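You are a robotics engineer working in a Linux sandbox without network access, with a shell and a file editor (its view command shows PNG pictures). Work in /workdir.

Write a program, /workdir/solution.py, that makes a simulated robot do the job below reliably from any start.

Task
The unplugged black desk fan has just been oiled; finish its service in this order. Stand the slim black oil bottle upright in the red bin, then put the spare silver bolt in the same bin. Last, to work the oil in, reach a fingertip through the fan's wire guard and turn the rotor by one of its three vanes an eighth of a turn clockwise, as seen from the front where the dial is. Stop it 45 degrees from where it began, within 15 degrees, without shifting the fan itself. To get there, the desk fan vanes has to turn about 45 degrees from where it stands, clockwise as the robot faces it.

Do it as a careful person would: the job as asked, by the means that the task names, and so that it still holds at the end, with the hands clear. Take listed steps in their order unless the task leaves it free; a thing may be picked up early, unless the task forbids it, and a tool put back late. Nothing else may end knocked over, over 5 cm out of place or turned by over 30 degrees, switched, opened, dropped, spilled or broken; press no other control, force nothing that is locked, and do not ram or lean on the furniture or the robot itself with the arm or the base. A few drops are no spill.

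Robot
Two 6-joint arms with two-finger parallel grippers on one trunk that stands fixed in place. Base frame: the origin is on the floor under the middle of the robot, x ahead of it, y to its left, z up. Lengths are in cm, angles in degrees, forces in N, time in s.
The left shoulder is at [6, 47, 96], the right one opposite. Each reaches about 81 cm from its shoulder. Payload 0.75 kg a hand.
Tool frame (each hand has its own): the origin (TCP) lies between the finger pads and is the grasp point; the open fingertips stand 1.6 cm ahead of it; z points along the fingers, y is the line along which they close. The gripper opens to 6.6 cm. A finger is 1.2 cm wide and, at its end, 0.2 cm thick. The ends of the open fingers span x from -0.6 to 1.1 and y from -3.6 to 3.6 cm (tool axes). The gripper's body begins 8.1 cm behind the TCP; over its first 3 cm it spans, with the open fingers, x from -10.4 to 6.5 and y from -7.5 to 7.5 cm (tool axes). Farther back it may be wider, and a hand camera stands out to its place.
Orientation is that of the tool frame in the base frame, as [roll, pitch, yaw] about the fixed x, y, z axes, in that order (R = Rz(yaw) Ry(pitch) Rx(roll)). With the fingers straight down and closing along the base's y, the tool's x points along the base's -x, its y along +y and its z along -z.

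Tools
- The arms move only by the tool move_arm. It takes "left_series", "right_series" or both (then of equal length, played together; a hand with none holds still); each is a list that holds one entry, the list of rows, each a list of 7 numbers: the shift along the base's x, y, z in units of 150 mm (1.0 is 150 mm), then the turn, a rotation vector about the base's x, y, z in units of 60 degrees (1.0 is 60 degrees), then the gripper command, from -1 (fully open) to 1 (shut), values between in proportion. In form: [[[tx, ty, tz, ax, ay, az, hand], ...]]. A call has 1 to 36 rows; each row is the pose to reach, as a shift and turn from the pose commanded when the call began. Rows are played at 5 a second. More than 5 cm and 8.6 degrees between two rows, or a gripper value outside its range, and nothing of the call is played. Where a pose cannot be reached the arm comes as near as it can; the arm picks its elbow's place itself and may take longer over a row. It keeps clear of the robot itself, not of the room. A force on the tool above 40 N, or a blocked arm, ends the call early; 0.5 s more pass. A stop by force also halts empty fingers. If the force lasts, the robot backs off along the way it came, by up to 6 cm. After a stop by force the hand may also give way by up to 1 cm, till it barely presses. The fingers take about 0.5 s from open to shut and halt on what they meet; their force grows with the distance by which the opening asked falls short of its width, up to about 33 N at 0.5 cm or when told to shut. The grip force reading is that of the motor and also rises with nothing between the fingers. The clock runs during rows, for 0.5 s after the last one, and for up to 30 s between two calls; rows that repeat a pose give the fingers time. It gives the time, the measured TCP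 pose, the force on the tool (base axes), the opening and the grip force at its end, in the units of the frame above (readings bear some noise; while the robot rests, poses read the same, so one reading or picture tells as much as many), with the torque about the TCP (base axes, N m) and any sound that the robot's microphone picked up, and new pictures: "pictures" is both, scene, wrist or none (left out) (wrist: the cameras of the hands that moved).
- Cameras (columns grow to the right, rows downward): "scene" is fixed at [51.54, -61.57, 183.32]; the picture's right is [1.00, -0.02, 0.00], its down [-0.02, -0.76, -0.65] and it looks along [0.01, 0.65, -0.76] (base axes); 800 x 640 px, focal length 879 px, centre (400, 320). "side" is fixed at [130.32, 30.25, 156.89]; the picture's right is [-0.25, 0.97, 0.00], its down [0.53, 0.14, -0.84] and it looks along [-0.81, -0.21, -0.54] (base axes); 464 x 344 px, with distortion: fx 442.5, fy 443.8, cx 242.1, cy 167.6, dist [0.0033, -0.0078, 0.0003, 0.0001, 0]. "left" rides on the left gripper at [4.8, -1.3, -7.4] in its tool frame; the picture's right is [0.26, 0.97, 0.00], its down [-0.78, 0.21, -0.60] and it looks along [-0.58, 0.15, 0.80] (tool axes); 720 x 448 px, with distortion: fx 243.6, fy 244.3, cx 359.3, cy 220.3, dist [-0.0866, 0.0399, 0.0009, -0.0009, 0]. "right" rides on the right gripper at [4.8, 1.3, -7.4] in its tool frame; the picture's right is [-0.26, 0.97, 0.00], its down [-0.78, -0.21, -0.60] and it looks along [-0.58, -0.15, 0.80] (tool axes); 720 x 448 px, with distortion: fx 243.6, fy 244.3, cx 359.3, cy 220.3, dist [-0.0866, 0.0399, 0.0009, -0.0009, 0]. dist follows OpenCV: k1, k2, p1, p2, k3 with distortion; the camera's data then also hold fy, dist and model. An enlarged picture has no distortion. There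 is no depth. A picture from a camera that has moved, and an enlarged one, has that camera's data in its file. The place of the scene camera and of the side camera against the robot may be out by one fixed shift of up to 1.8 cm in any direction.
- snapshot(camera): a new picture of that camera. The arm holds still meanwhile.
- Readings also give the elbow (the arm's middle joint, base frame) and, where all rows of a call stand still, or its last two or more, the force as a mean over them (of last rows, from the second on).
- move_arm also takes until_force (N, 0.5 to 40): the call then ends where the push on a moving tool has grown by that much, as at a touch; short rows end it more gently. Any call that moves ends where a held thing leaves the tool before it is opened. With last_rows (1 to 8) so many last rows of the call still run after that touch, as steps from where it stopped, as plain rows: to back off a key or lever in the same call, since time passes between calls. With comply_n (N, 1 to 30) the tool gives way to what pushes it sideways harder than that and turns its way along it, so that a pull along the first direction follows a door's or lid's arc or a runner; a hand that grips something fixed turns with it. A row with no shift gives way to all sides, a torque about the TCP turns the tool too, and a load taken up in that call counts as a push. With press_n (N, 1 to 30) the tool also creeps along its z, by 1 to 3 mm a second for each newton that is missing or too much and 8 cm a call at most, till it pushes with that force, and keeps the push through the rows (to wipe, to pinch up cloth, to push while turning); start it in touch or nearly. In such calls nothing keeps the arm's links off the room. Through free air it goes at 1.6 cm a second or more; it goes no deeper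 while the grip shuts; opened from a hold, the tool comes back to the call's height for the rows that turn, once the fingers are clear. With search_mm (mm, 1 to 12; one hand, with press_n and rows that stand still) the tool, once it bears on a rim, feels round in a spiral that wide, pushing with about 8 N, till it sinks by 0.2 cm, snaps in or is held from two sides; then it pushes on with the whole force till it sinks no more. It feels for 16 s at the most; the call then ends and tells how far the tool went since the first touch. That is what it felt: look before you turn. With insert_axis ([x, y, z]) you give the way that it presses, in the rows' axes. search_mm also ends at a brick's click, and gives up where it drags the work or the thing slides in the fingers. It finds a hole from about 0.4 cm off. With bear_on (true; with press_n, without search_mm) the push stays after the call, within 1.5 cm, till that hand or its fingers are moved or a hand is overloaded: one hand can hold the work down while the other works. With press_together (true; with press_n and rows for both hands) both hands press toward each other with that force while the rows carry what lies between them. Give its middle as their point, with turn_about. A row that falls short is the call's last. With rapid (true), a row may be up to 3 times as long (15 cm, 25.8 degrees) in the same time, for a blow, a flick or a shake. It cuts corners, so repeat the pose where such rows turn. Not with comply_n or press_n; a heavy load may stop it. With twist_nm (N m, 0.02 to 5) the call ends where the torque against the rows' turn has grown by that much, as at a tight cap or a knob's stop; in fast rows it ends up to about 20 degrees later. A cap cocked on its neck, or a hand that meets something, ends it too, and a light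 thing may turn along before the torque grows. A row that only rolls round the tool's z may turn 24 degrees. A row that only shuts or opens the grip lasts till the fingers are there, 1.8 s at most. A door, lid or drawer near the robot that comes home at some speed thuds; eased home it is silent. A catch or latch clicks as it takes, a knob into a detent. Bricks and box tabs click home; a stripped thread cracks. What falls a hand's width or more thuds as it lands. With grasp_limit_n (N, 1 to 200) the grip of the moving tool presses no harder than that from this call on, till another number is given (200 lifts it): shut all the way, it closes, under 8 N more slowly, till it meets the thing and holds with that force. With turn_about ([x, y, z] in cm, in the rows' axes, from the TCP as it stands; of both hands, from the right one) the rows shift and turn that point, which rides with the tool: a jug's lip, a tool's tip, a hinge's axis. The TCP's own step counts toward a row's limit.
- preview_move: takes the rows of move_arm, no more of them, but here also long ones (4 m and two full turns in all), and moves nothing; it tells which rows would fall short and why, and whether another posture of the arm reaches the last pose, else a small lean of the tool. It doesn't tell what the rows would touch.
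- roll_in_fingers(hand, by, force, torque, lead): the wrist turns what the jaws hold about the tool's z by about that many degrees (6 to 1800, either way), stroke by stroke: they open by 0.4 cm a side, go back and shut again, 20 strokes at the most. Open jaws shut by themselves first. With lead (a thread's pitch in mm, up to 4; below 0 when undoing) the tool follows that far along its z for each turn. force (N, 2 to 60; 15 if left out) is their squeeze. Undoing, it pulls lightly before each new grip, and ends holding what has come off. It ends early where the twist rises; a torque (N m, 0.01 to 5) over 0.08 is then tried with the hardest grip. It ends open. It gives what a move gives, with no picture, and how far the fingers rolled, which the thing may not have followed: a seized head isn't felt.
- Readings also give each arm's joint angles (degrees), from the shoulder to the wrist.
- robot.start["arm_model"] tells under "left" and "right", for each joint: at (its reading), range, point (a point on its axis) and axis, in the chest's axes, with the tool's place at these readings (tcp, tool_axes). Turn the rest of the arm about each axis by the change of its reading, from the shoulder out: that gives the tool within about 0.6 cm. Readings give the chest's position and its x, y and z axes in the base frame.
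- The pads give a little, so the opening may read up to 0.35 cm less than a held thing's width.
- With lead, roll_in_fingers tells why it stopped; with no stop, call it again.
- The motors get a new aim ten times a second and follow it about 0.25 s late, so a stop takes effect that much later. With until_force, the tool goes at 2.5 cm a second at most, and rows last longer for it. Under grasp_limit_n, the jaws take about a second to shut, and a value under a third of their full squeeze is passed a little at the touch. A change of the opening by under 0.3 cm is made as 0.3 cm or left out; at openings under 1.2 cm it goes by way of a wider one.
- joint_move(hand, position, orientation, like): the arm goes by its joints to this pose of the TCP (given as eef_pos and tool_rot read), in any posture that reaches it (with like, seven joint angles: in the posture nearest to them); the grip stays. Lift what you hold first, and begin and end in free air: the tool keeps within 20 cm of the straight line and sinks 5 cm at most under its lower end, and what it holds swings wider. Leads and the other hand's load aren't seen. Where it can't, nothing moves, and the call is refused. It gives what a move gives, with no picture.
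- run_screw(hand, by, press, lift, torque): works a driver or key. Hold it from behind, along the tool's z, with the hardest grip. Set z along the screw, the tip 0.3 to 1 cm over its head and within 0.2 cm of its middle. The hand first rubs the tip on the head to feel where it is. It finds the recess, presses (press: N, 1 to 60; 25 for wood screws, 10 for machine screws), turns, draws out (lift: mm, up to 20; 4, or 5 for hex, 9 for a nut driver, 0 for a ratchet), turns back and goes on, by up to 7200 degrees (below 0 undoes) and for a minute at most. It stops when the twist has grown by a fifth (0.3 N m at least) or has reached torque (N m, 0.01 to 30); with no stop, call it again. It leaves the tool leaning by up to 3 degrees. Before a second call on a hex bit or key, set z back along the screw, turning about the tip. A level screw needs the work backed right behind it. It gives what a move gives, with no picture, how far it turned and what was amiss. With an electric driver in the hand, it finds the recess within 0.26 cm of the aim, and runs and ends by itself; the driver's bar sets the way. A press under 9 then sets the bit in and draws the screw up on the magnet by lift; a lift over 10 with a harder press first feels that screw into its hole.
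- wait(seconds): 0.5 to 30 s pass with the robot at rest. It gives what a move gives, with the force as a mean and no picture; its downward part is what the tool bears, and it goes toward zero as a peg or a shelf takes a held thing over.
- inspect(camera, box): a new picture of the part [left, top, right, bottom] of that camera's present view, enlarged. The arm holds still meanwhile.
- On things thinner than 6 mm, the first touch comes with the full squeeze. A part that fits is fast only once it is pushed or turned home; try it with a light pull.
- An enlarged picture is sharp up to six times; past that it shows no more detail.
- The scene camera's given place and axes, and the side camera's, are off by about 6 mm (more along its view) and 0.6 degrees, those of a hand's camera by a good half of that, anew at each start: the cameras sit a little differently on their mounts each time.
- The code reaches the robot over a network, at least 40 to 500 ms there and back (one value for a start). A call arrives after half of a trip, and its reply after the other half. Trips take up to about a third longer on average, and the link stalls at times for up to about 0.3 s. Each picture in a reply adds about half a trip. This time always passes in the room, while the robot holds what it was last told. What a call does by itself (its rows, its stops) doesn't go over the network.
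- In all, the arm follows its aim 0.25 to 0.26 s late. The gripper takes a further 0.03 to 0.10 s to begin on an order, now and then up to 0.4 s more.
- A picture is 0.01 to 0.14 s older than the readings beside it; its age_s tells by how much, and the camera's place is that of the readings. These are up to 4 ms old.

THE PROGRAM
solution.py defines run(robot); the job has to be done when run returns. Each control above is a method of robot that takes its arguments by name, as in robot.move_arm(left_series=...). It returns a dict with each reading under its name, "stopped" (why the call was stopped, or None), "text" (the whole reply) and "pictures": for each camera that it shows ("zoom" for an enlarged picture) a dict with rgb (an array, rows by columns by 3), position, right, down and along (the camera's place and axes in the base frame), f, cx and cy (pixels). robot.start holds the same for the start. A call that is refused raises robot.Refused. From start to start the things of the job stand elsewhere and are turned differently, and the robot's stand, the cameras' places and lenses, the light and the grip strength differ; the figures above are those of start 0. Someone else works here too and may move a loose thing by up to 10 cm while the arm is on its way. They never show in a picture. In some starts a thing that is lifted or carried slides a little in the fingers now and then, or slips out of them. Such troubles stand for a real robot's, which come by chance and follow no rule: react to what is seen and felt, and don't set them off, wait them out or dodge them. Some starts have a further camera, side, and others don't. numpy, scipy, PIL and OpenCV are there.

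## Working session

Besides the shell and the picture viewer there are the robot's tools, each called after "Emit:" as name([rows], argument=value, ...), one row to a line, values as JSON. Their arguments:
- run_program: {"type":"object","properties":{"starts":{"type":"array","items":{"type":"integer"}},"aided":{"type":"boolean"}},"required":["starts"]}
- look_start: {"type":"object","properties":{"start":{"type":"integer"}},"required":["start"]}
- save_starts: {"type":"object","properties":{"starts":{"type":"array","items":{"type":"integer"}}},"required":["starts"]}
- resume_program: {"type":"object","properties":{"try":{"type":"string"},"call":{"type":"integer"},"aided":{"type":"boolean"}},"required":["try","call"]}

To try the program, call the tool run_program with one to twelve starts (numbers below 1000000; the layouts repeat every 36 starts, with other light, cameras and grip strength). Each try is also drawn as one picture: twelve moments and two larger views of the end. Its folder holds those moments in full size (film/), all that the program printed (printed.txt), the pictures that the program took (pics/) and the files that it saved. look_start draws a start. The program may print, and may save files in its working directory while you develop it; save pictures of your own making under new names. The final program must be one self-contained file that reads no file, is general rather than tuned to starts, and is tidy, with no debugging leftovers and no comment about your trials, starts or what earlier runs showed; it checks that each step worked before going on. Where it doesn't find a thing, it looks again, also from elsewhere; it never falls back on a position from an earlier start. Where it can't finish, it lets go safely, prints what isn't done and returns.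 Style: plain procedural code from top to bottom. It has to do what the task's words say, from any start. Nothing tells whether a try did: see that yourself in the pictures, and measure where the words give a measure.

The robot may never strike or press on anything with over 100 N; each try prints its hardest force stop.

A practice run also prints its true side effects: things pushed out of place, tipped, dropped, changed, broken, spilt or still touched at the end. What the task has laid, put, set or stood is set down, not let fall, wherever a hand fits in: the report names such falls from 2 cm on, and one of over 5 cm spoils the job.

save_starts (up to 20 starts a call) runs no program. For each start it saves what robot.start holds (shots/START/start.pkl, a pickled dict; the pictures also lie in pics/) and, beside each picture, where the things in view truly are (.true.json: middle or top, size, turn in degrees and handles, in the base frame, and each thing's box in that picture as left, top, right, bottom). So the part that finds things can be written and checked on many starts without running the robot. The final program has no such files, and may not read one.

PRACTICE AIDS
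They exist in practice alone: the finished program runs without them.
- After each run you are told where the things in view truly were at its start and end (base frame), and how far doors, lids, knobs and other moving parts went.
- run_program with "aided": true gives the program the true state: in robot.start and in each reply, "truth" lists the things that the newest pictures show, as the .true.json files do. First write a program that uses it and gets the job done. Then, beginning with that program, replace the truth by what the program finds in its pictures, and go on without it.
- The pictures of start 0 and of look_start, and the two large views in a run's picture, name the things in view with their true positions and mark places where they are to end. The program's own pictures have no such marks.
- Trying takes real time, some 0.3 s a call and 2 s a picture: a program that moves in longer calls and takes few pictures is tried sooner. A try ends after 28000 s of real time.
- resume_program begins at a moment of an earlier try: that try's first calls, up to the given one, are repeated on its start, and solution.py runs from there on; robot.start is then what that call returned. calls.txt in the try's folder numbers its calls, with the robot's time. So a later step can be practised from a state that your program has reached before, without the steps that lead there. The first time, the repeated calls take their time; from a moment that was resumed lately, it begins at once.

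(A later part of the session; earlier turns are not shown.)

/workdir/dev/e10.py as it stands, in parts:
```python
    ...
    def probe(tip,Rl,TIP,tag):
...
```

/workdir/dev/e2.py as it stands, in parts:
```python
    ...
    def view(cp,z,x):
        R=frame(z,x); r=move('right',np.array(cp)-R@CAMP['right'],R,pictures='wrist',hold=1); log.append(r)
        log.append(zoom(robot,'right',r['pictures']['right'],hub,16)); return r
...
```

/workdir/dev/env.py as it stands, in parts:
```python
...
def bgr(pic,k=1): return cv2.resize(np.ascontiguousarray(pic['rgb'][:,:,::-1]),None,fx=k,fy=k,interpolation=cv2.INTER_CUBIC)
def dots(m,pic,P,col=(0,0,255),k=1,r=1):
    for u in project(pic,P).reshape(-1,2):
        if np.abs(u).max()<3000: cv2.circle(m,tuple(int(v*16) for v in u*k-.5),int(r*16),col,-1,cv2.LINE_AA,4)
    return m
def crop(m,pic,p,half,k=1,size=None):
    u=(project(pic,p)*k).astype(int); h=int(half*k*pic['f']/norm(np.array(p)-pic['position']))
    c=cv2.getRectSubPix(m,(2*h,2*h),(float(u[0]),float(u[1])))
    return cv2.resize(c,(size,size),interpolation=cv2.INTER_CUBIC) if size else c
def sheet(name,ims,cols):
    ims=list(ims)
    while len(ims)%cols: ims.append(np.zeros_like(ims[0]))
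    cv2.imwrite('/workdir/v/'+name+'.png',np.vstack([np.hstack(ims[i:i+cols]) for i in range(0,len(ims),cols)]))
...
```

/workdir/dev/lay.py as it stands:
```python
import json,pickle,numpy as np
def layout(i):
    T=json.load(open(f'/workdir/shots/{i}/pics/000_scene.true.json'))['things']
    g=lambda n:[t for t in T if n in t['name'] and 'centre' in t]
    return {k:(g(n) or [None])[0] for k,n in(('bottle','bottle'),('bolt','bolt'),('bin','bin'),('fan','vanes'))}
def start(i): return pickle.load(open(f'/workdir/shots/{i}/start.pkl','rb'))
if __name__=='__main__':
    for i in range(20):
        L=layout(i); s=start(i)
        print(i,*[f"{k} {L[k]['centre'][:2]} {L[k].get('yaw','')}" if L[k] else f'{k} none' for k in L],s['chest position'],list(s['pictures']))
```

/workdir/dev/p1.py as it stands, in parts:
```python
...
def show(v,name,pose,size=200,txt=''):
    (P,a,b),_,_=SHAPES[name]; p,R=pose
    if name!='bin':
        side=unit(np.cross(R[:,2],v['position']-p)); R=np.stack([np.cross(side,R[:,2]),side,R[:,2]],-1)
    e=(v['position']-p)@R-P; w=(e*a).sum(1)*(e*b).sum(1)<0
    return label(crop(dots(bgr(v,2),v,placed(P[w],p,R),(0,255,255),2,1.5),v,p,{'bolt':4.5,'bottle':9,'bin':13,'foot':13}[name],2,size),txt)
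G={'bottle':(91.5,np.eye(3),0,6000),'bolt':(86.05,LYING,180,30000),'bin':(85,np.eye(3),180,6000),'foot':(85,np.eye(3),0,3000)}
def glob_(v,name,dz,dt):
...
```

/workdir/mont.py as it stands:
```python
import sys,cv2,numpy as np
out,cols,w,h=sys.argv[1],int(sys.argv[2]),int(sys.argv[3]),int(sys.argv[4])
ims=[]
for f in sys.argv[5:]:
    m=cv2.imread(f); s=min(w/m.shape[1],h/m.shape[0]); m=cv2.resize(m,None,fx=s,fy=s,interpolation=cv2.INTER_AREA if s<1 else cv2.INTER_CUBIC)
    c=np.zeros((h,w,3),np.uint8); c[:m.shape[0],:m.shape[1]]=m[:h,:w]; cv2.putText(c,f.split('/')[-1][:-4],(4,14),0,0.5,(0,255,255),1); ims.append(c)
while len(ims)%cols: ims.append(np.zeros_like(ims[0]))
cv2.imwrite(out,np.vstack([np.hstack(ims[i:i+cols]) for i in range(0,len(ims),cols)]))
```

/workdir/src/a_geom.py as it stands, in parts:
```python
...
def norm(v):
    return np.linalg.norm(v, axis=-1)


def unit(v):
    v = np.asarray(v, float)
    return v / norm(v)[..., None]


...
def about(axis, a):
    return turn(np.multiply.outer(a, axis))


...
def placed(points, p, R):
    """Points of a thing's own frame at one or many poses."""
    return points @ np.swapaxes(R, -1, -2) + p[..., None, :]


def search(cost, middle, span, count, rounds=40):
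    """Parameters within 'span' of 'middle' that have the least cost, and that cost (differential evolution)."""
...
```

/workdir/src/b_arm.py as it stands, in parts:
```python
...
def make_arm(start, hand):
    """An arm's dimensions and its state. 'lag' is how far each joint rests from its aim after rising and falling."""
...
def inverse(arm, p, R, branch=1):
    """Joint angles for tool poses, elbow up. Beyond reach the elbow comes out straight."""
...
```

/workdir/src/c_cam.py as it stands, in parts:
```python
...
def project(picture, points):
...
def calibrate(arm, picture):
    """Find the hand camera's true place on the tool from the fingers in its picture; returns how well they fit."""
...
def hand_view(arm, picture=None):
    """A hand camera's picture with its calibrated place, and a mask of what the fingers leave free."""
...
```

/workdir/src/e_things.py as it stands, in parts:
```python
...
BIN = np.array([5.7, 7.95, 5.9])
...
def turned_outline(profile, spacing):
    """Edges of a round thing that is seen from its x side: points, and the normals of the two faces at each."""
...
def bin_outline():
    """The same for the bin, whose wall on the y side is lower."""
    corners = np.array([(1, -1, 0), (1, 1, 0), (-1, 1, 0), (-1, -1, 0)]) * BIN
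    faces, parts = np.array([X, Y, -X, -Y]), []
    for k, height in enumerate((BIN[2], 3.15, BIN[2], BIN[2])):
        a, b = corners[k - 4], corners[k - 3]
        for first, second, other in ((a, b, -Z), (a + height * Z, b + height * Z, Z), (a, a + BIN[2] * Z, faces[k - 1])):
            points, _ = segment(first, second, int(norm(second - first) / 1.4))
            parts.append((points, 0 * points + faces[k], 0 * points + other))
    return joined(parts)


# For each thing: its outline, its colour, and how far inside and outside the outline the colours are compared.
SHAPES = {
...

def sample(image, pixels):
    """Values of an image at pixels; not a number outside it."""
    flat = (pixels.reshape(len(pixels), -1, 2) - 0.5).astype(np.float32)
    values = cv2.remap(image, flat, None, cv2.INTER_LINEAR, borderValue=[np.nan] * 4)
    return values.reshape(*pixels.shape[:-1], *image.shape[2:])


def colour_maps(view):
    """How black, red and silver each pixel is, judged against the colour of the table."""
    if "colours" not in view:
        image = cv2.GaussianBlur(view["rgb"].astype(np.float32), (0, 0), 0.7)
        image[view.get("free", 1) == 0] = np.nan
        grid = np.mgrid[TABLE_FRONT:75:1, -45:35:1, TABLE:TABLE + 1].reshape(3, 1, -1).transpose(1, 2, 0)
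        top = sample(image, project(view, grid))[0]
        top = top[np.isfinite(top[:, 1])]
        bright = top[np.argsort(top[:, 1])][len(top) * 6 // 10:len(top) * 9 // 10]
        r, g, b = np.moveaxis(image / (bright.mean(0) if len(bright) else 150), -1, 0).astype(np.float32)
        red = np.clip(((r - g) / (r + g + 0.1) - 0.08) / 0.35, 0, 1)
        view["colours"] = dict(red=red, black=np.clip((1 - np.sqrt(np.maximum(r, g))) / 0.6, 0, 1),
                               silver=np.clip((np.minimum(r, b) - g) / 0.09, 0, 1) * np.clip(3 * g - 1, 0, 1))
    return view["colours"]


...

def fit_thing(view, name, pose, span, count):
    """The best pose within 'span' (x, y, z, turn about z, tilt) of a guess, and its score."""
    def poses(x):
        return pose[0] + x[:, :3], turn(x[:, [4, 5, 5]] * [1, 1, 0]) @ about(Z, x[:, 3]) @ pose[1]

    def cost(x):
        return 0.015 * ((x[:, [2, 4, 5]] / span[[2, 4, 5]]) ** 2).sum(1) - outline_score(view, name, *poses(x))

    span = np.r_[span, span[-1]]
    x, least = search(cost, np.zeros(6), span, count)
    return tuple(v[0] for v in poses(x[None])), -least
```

View /workdir/v/m.png

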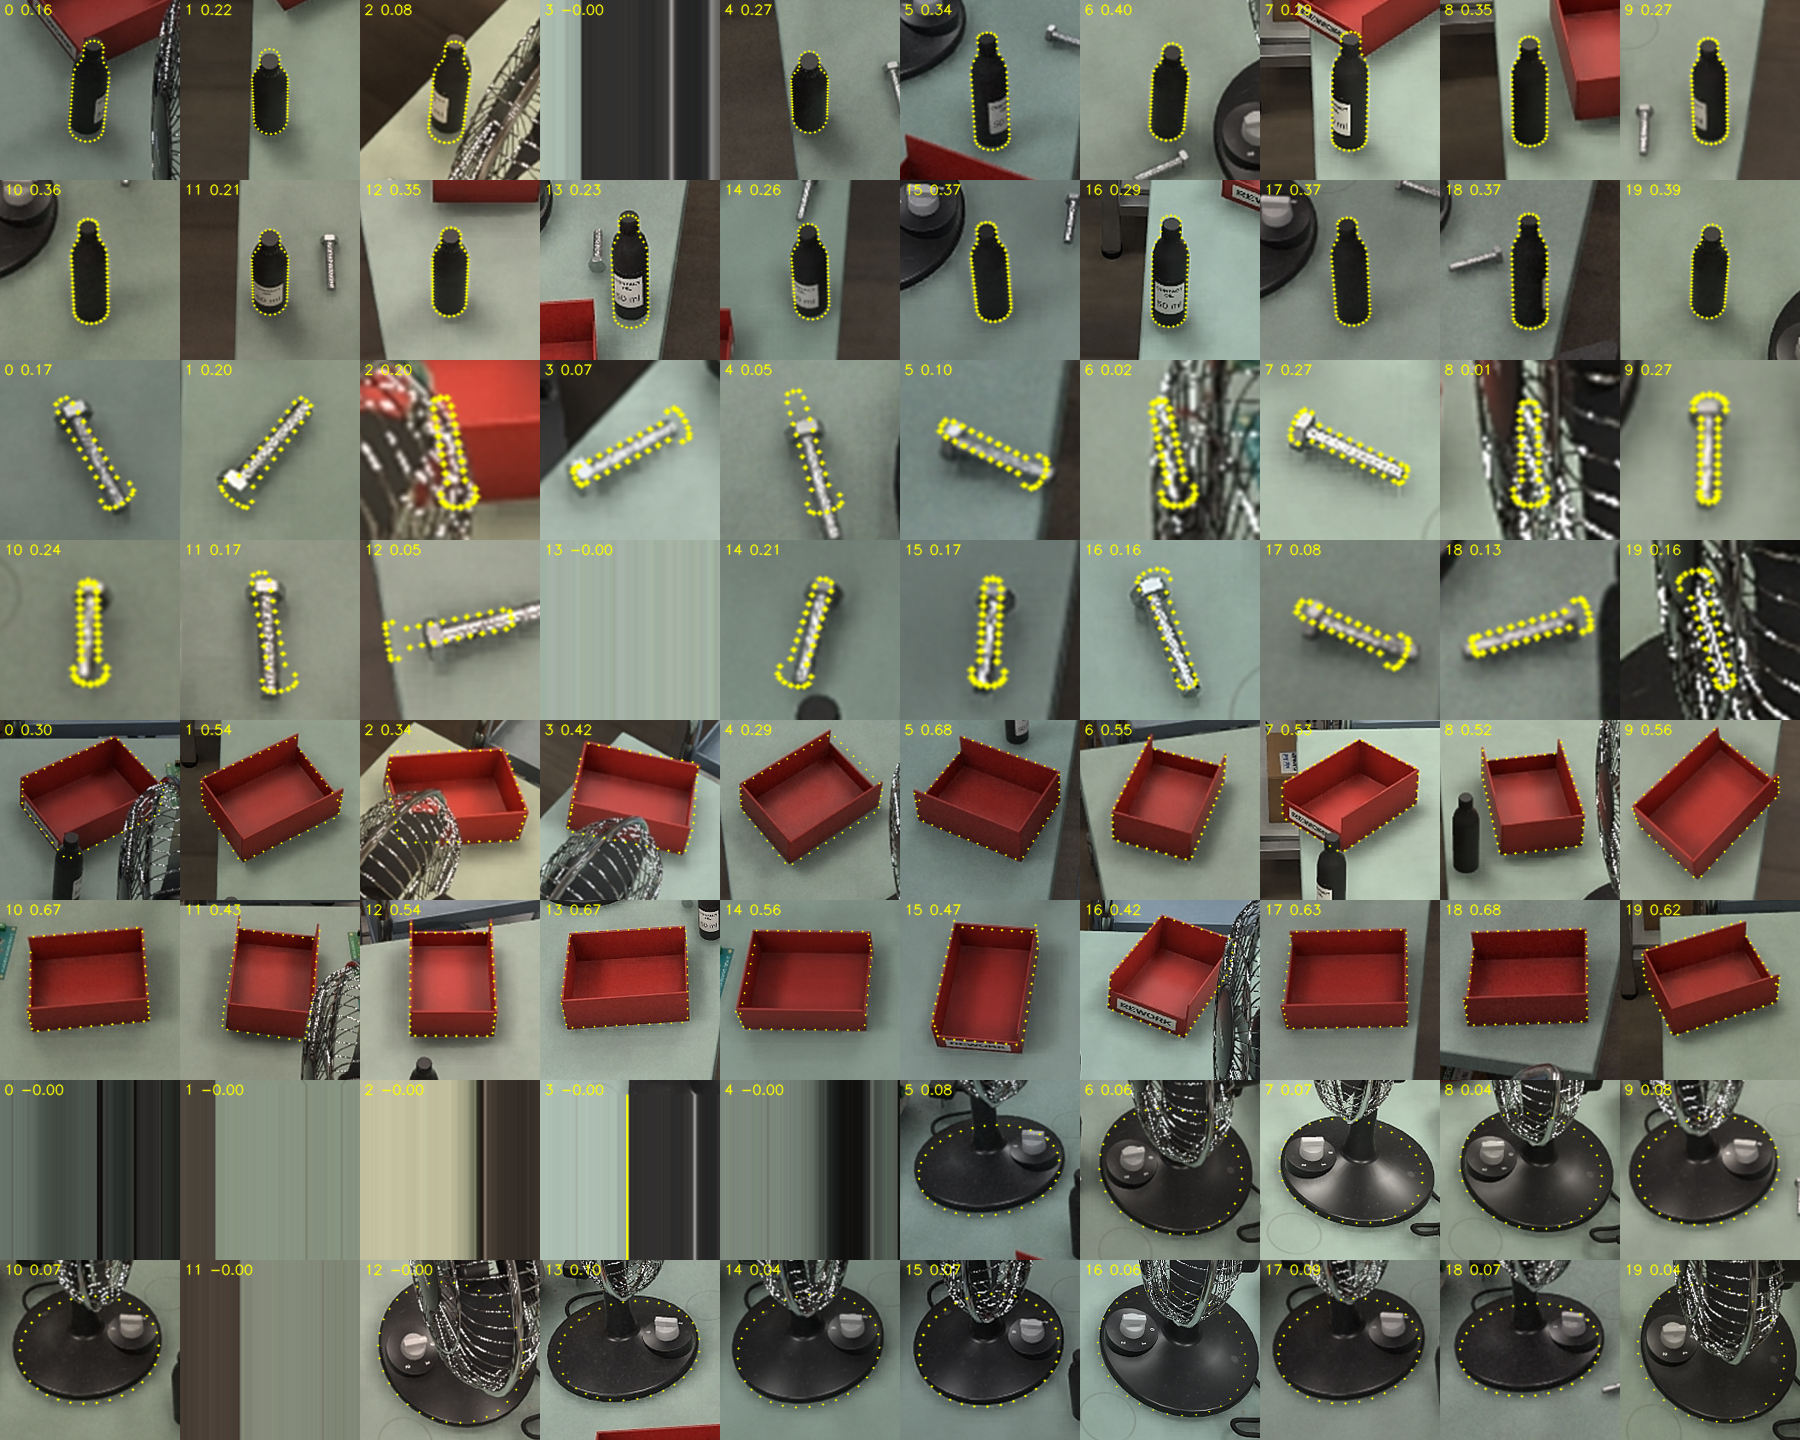

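```bash
cd /workdir && python - <<'E'
s=open('src/e_things.py').read()
s=s.replace('''    """The same for the bin, whose wall on the y side is lower."""''','''    """The same for the bin, whose last wall is lower."""''')
s=s.replace("(BIN[2], 3.15, BIN[2], BIN[2])","(BIN[2], BIN[2], BIN[2], 3.15)")
a=s.index('# For each thing'); b=s.index('def sample')
s=s[:a]+'''# For each thing: its outline, the colour inside, the colour that must not be outside, and how far off to probe.
BOLT = turned_outline([(-2.9, 0.42), (2.9, 0.42)], 0.6)
SHAPES = {
    "bottle": (turned_outline([(-6.5, 1.75), (2.5, 1.75), (3.5, 1.55), (4.8, 0.93), (6.5, 0.93)], 0.7),
               "black", "black", (0.12, 0.35, 0.9)),
    "bolt": (BOLT, "silver", "foreign", (0.15, 0.4)),
    "bolt in bin": (BOLT, "light", "light", (0.15, 0.4)),
    "bin": (bin_outline(), "red", "red", (0.2, 0.6, 1.6)),
    "foot": (turned_outline([(0, 10.2), (0.8, 10.2)], 2.5), "black", "black", (0.2, 0.7, 2.0))}


'''+s[b:]
a=s.index('        view["colours"] = dict'); b=s.index('def fit_thing')
s=s[:a]+'''        black = np.clip((1 - np.sqrt(np.maximum(r, g))) / 0.6, 0, 1)
        silver = np.clip((np.minimum(r, b) - g) / 0.09, 0, 1) * np.clip(3 * g - 1, 0, 1)
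        view["colours"] = dict(red=red, black=black, silver=silver, light=np.clip(2 * g - 0.6, 0, 1),
                               foreign=np.maximum(np.maximum(silver, red), 2 * black - 0.8))
    return view["colours"]


def outline_score(view, name, p, R):
    """For many poses, by how much the thing's colour is stronger inside its outline than outside, less a threshold."""
    (points, first, second), *colours, depths = SHAPES[name]
    if name != "bin":
        side = unit(np.cross(R[..., 2], view["position"] - p))
        R = np.stack([np.cross(side, R[..., 2]), side, R[..., 2]], -1)
    eye = np.einsum("nk,nkj->nj", view["position"] - p, R)
    rim = (eye @ first.T - (points * first).sum(1)) * (eye @ second.T - (points * second).sum(1)) < 0
    share = rim / rim.sum(1, keepdims=True).clip(1)
    steps = np.multiply.outer(depths, unit(first + second))
    inside, outside = (sample(colour_maps(view)[colour], project(view, placed(probes.reshape(-1, 3), p, R)))
                       for colour, probes in zip(colours, (points - steps, points + steps)))
    contrast = (inside - outside).reshape(len(p), len(depths), -1)
    seen = (np.isfinite(contrast).mean(1) * share).sum(1)
    return (np.nan_to_num(contrast - 0.2).mean(1) * share).sum(1) - np.maximum(0.4 - seen, 0)


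'''+s[b:]
open('src/e_things.py','w').write(s)
E
cd dev && sed -i "s/(P,a,b),_,_=SHAPES/(P,a,b),*_=SHAPES/; s/LYING,180,30000/LYING,90,30000/; s/'bolt':4.5,/'bolt':4.5,'bolt in bin':4.5,/" p1.py && python p1.py
cat > sv.py <<'E'
from env import *
s=lay.start(0)
for h,sg,zone in(('right',-1,(-42,12)),('left',1,(-12,34))):
    arm=make_arm(s,h); calibrate(arm,s['pictures'][h]); v=hand_view(arm); cam={**v,**arm['mount']}
    dist=cv2.distanceTransform(np.pad(v['free'],1),cv2.DIST_L2,3)[1:-1,1:-1]
    P=np.mgrid[48:73:3,zone[0]:zone[1]:3,85:99:12].reshape(3,-1).T.astype(float); P=P[(P[:,2]<90)|(P[:,0]<66)]
    def cost(x):
        R=about(Z,x[:,3])@about(Y,180-x[:,4]); Q=np.einsum('npk,nkj->npj',P-x[:,None,:3],R)
        d=np.nan_to_num(sample(dist,project(cam,Q))); 
        return -np.minimum(d/18,1).mean(1)+0.004*norm(Q).mean(1)
    x,c=search(cost,[40,sg*22,113,0,25],[3,8,5,50,20],3000); print(h,x,c)
    R=about(Z,x[3])@about(Y,180-x[4]); print(inverse(arm,x[:3],R))
    m=dots(bgr(v),cam,(P-x[:3])@R,r=2); cv2.imwrite(f'../v/s_{h}.png',m)
E
python sv.py; cd ..; python mont.py v/m.png 2 720 448 v/s_left.png v/s_right.png
```

```text
0 bottle 0.25 d[-1.2   2.08 -0.06] a0 | bolt 0.44 d[-1.4   1.72  0.23] a179 | bin 0.42 d[-1.08  2.28  0.02] a1 | foot 0.10 d[-0.51  1.26  0.06] a0 0.2s
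1 bottle 0.29 d[-0.31  2.09 -0.02] a0 | bolt 0.42 d[-0.21  1.85  0.15] a178 | bin 0.69 d[-0.54  2.36  0.08] a1 | foot 0.11 d[0.69 1.49 0.1 ] a0 0.2s
2 bottle 0.14 d[ 1.7   2.45 -0.06] a0 | bolt 0.19 d[0.59 2.94 0.22] a2 | bin 0.46 d[1.79 3.85 0.03] a0 | foot 0.03 d[3.34 2.08 0.03] a0 0.2s
3 bottle 0.04 d[-1.78  2.76 -0.01] a0 | bolt 0.10 d[ 0.76 -0.58  0.33] a177 | bin 0.55 d[ 0.49 -0.76 -0.02] a1 | foot 0.01 d[3.13 1.9  0.01] a0 0.2s
4 bottle 0.34 d[-1.37  0.85  0.05] a0 | bolt 0.39 d[-1.24  1.08  0.15] a177 | bin 0.53 d[-1.51  1.32 -0.01] a179 | foot 0.07 d[-0.52  0.61  0.07] a0 0.2s
5 bottle 0.40 d[-1.12 -2.51 -0.06] a0 | bolt 0.08 d[-0.86 -2.46  0.08] a0 | bin 0.74 d[-0.96 -2.27  0.04] a1 | foot 0.20 d[-0.31 -2.47  0.14] a0 0.2s
6 bottle 0.45 d[-0.96  1.06 -0.04] a0 | bolt 0.28 d[-0.97  0.95  0.02] a8 | bin 0.60 d[-0.94  1.32 -0.04] a1 | foot 0.15 d[-0.16  0.65  0.02] a0 0.2s
7 bottle 0.34 d[ 0.32  0.33 -0.01] a0 | bolt 0.38 d[0.22 0.2  0.13] a173 | bin 0.58 d[ 0.39 -0.08 -0.04] a1 | foot 0.24 d[ 1.05 -0.11  0.14] a0 0.2s
8 bottle 0.40 d[-0.61  0.83 -0.02] a0 | bolt 0.32 d[-0.42  1.16  0.2 ] a177 | bin 0.58 d[-0.45  0.75 -0.07] a1 | foot 0.18 d[0.34 0.13 0.11] a0 0.2s
9 bottle 0.32 d[ 0.69  0.39 -0.04] a0 | bolt 0.46 d[0.59 0.28 0.23] a2 | bin 0.61 d[ 0.39 -0.04 -0.12] a1 | foot 0.23 d[1.61 0.55 0.11] a0 0.2s
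10 bottle 0.41 d[-0.55  0.53 -0.02] a0 | bolt 0.50 d[-0.73  0.37  0.21] a1 | bin 0.71 d[-0.39  0.76  0.02] a0 | foot 0.20 d[0.4  0.86 0.06] a0 0.2s
11 bottle 0.27 d[-0.76  2.08  0.04] a0 | bolt 0.40 d[-0.76  2.45  0.02] a178 | bin 0.59 d[-0.87  2.29  0.02] a1 | foot 0.11 d[0.25 1.67 0.07] a0 0.2s
12 bottle 0.40 d[-0.08 -0.57 -0.02] a0 | bolt 0.34 d[ 0.04 -1.05  0.31] a179 | bin 0.62 d[-0.13 -0.35  0.02] a1 | foot 0.08 d[ 1.23 -1.46  0.08] a0 0.2s
13 bottle 0.35 d[-1.2   1.27  0.01] a0 | bolt 0.03 d[-1.3   2.37  0.34] a180 | bin 0.77 d[-1.19  1.35  0.08] a1 | foot 0.26 d[-0.25  1.63  0.1 ] a0 0.2s
14 bottle 0.34 d[1.86 0.72 0.05] a0 | bolt 0.38 d[1.98 0.83 0.11] a175 | bin 0.73 d[ 2.06  0.84 -0.03] a0 | foot 0.18 d[3.03 1.04 0.09] a0 0.2s
15 bottle 0.42 d[ 1.43 -1.76 -0.01] a0 | bolt 0.33 d[ 1.42 -1.89  0.25] a3 | bin 0.59 d[ 1.37 -1.38  0.05] a0 | foot 0.19 d[ 2.53 -1.24  0.09] a0 0.2s
16 bottle 0.37 d[-0.16  0.98  0.04] a0 | bolt 0.31 d[-0.38  0.86  0.21] a176 | bin 0.47 d[ 0.09  1.43 -0.03] a1 | foot 0.17 d[0.72 0.11 0.12] a0 0.2s
17 bottle 0.42 d[-0.06 -2.26 -0.01] a0 | bolt 0.27 d[-0.22 -2.84 -0.03] a6 | bin 0.70 d[-0.38 -1.8  -0.01] a179 | foot 0.19 d[ 0.98 -1.8   0.15] a0 0.2s
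18 bottle 0.42 d[-0.21 -2.12 -0.03] a0 | bolt 0.26 d[-0.13 -2.13  0.18] a172 | bin 0.73 d[-0.05 -1.74  0.11] a1 | foot 0.19 d[ 0.95 -2.04  0.1 ] a0 0.2s
19 bottle 0.44 d[-1.29 -1.03 -0.01] a0 | bolt 0.36 d[-1.37 -0.74  0.32] a2 | bin 0.67 d[-1.58 -1.2  -0.14] a0 | foot 0.17 d[-0.21 -1.18  0.11] a0 0.2s
right [ 37.01 -14.99 114.45  15.96  36.52] -0.8330610872100817
[ 55.73  -1.6   83.25 -23.84  70.37  42.21]
left [ 37.    14.   118.   -40.45  23.74] -0.8016257454513323
[-48.13   6.8   61.24   3.09  88.41  -7.13]
```

View /workdir/v/m.png

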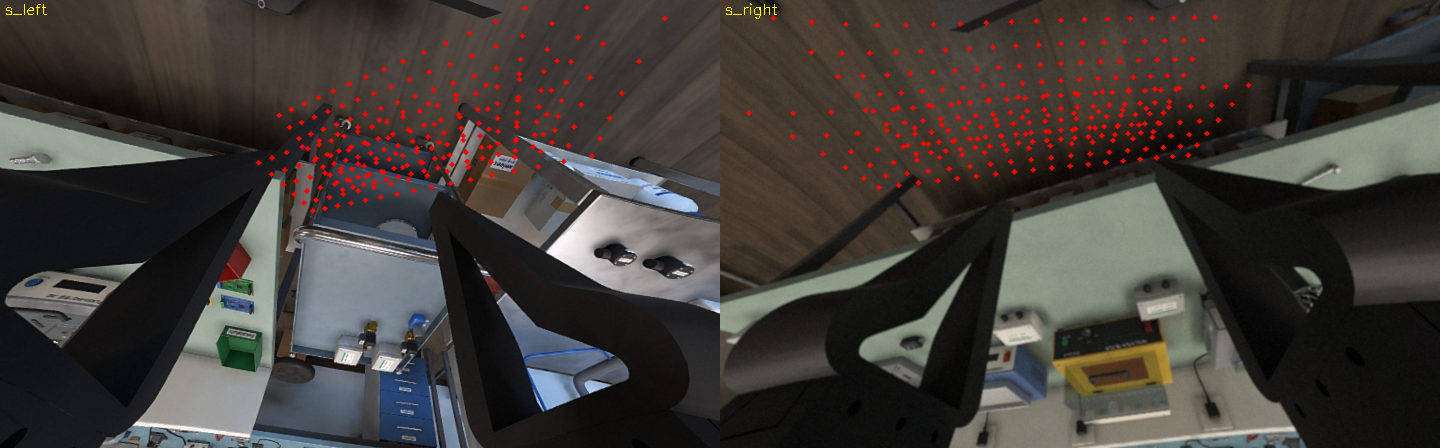

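```bash
cd /workdir/dev && cat > tri.py <<'E'
from env import *
from scipy.optimize import least_squares
L=pickle.load(open('../runs/016_start13/log.pkl','rb')); a,b=L[0][2],L[1][2]
r=least_squares(lambda p:np.r_[project(a,p)-[531,104],project(b,p)-[634,113]],[50,35,90]); print(r.x,r.fun)
ims=[]
for i in(2,7,1):
    v=lay.start(i)['pictures']['scene']; m=bgr(v,2)
    for z,c in((85,(255,0,0)),(95,(0,255,0)),(105,(0,0,255))): dots(m,v,np.array([[x,y,z] for x in(50,) for y in(30,40,50,60,70,80)]),c,2,4)
    ims.append(crop(m,v,[52,50,90],40,2,500))
sheet('m',ims,3)
E
python tri.py
```

```text
[53.61 35.21 87.3 ] [ -1.33 -12.69  -0.99  19.14]
```

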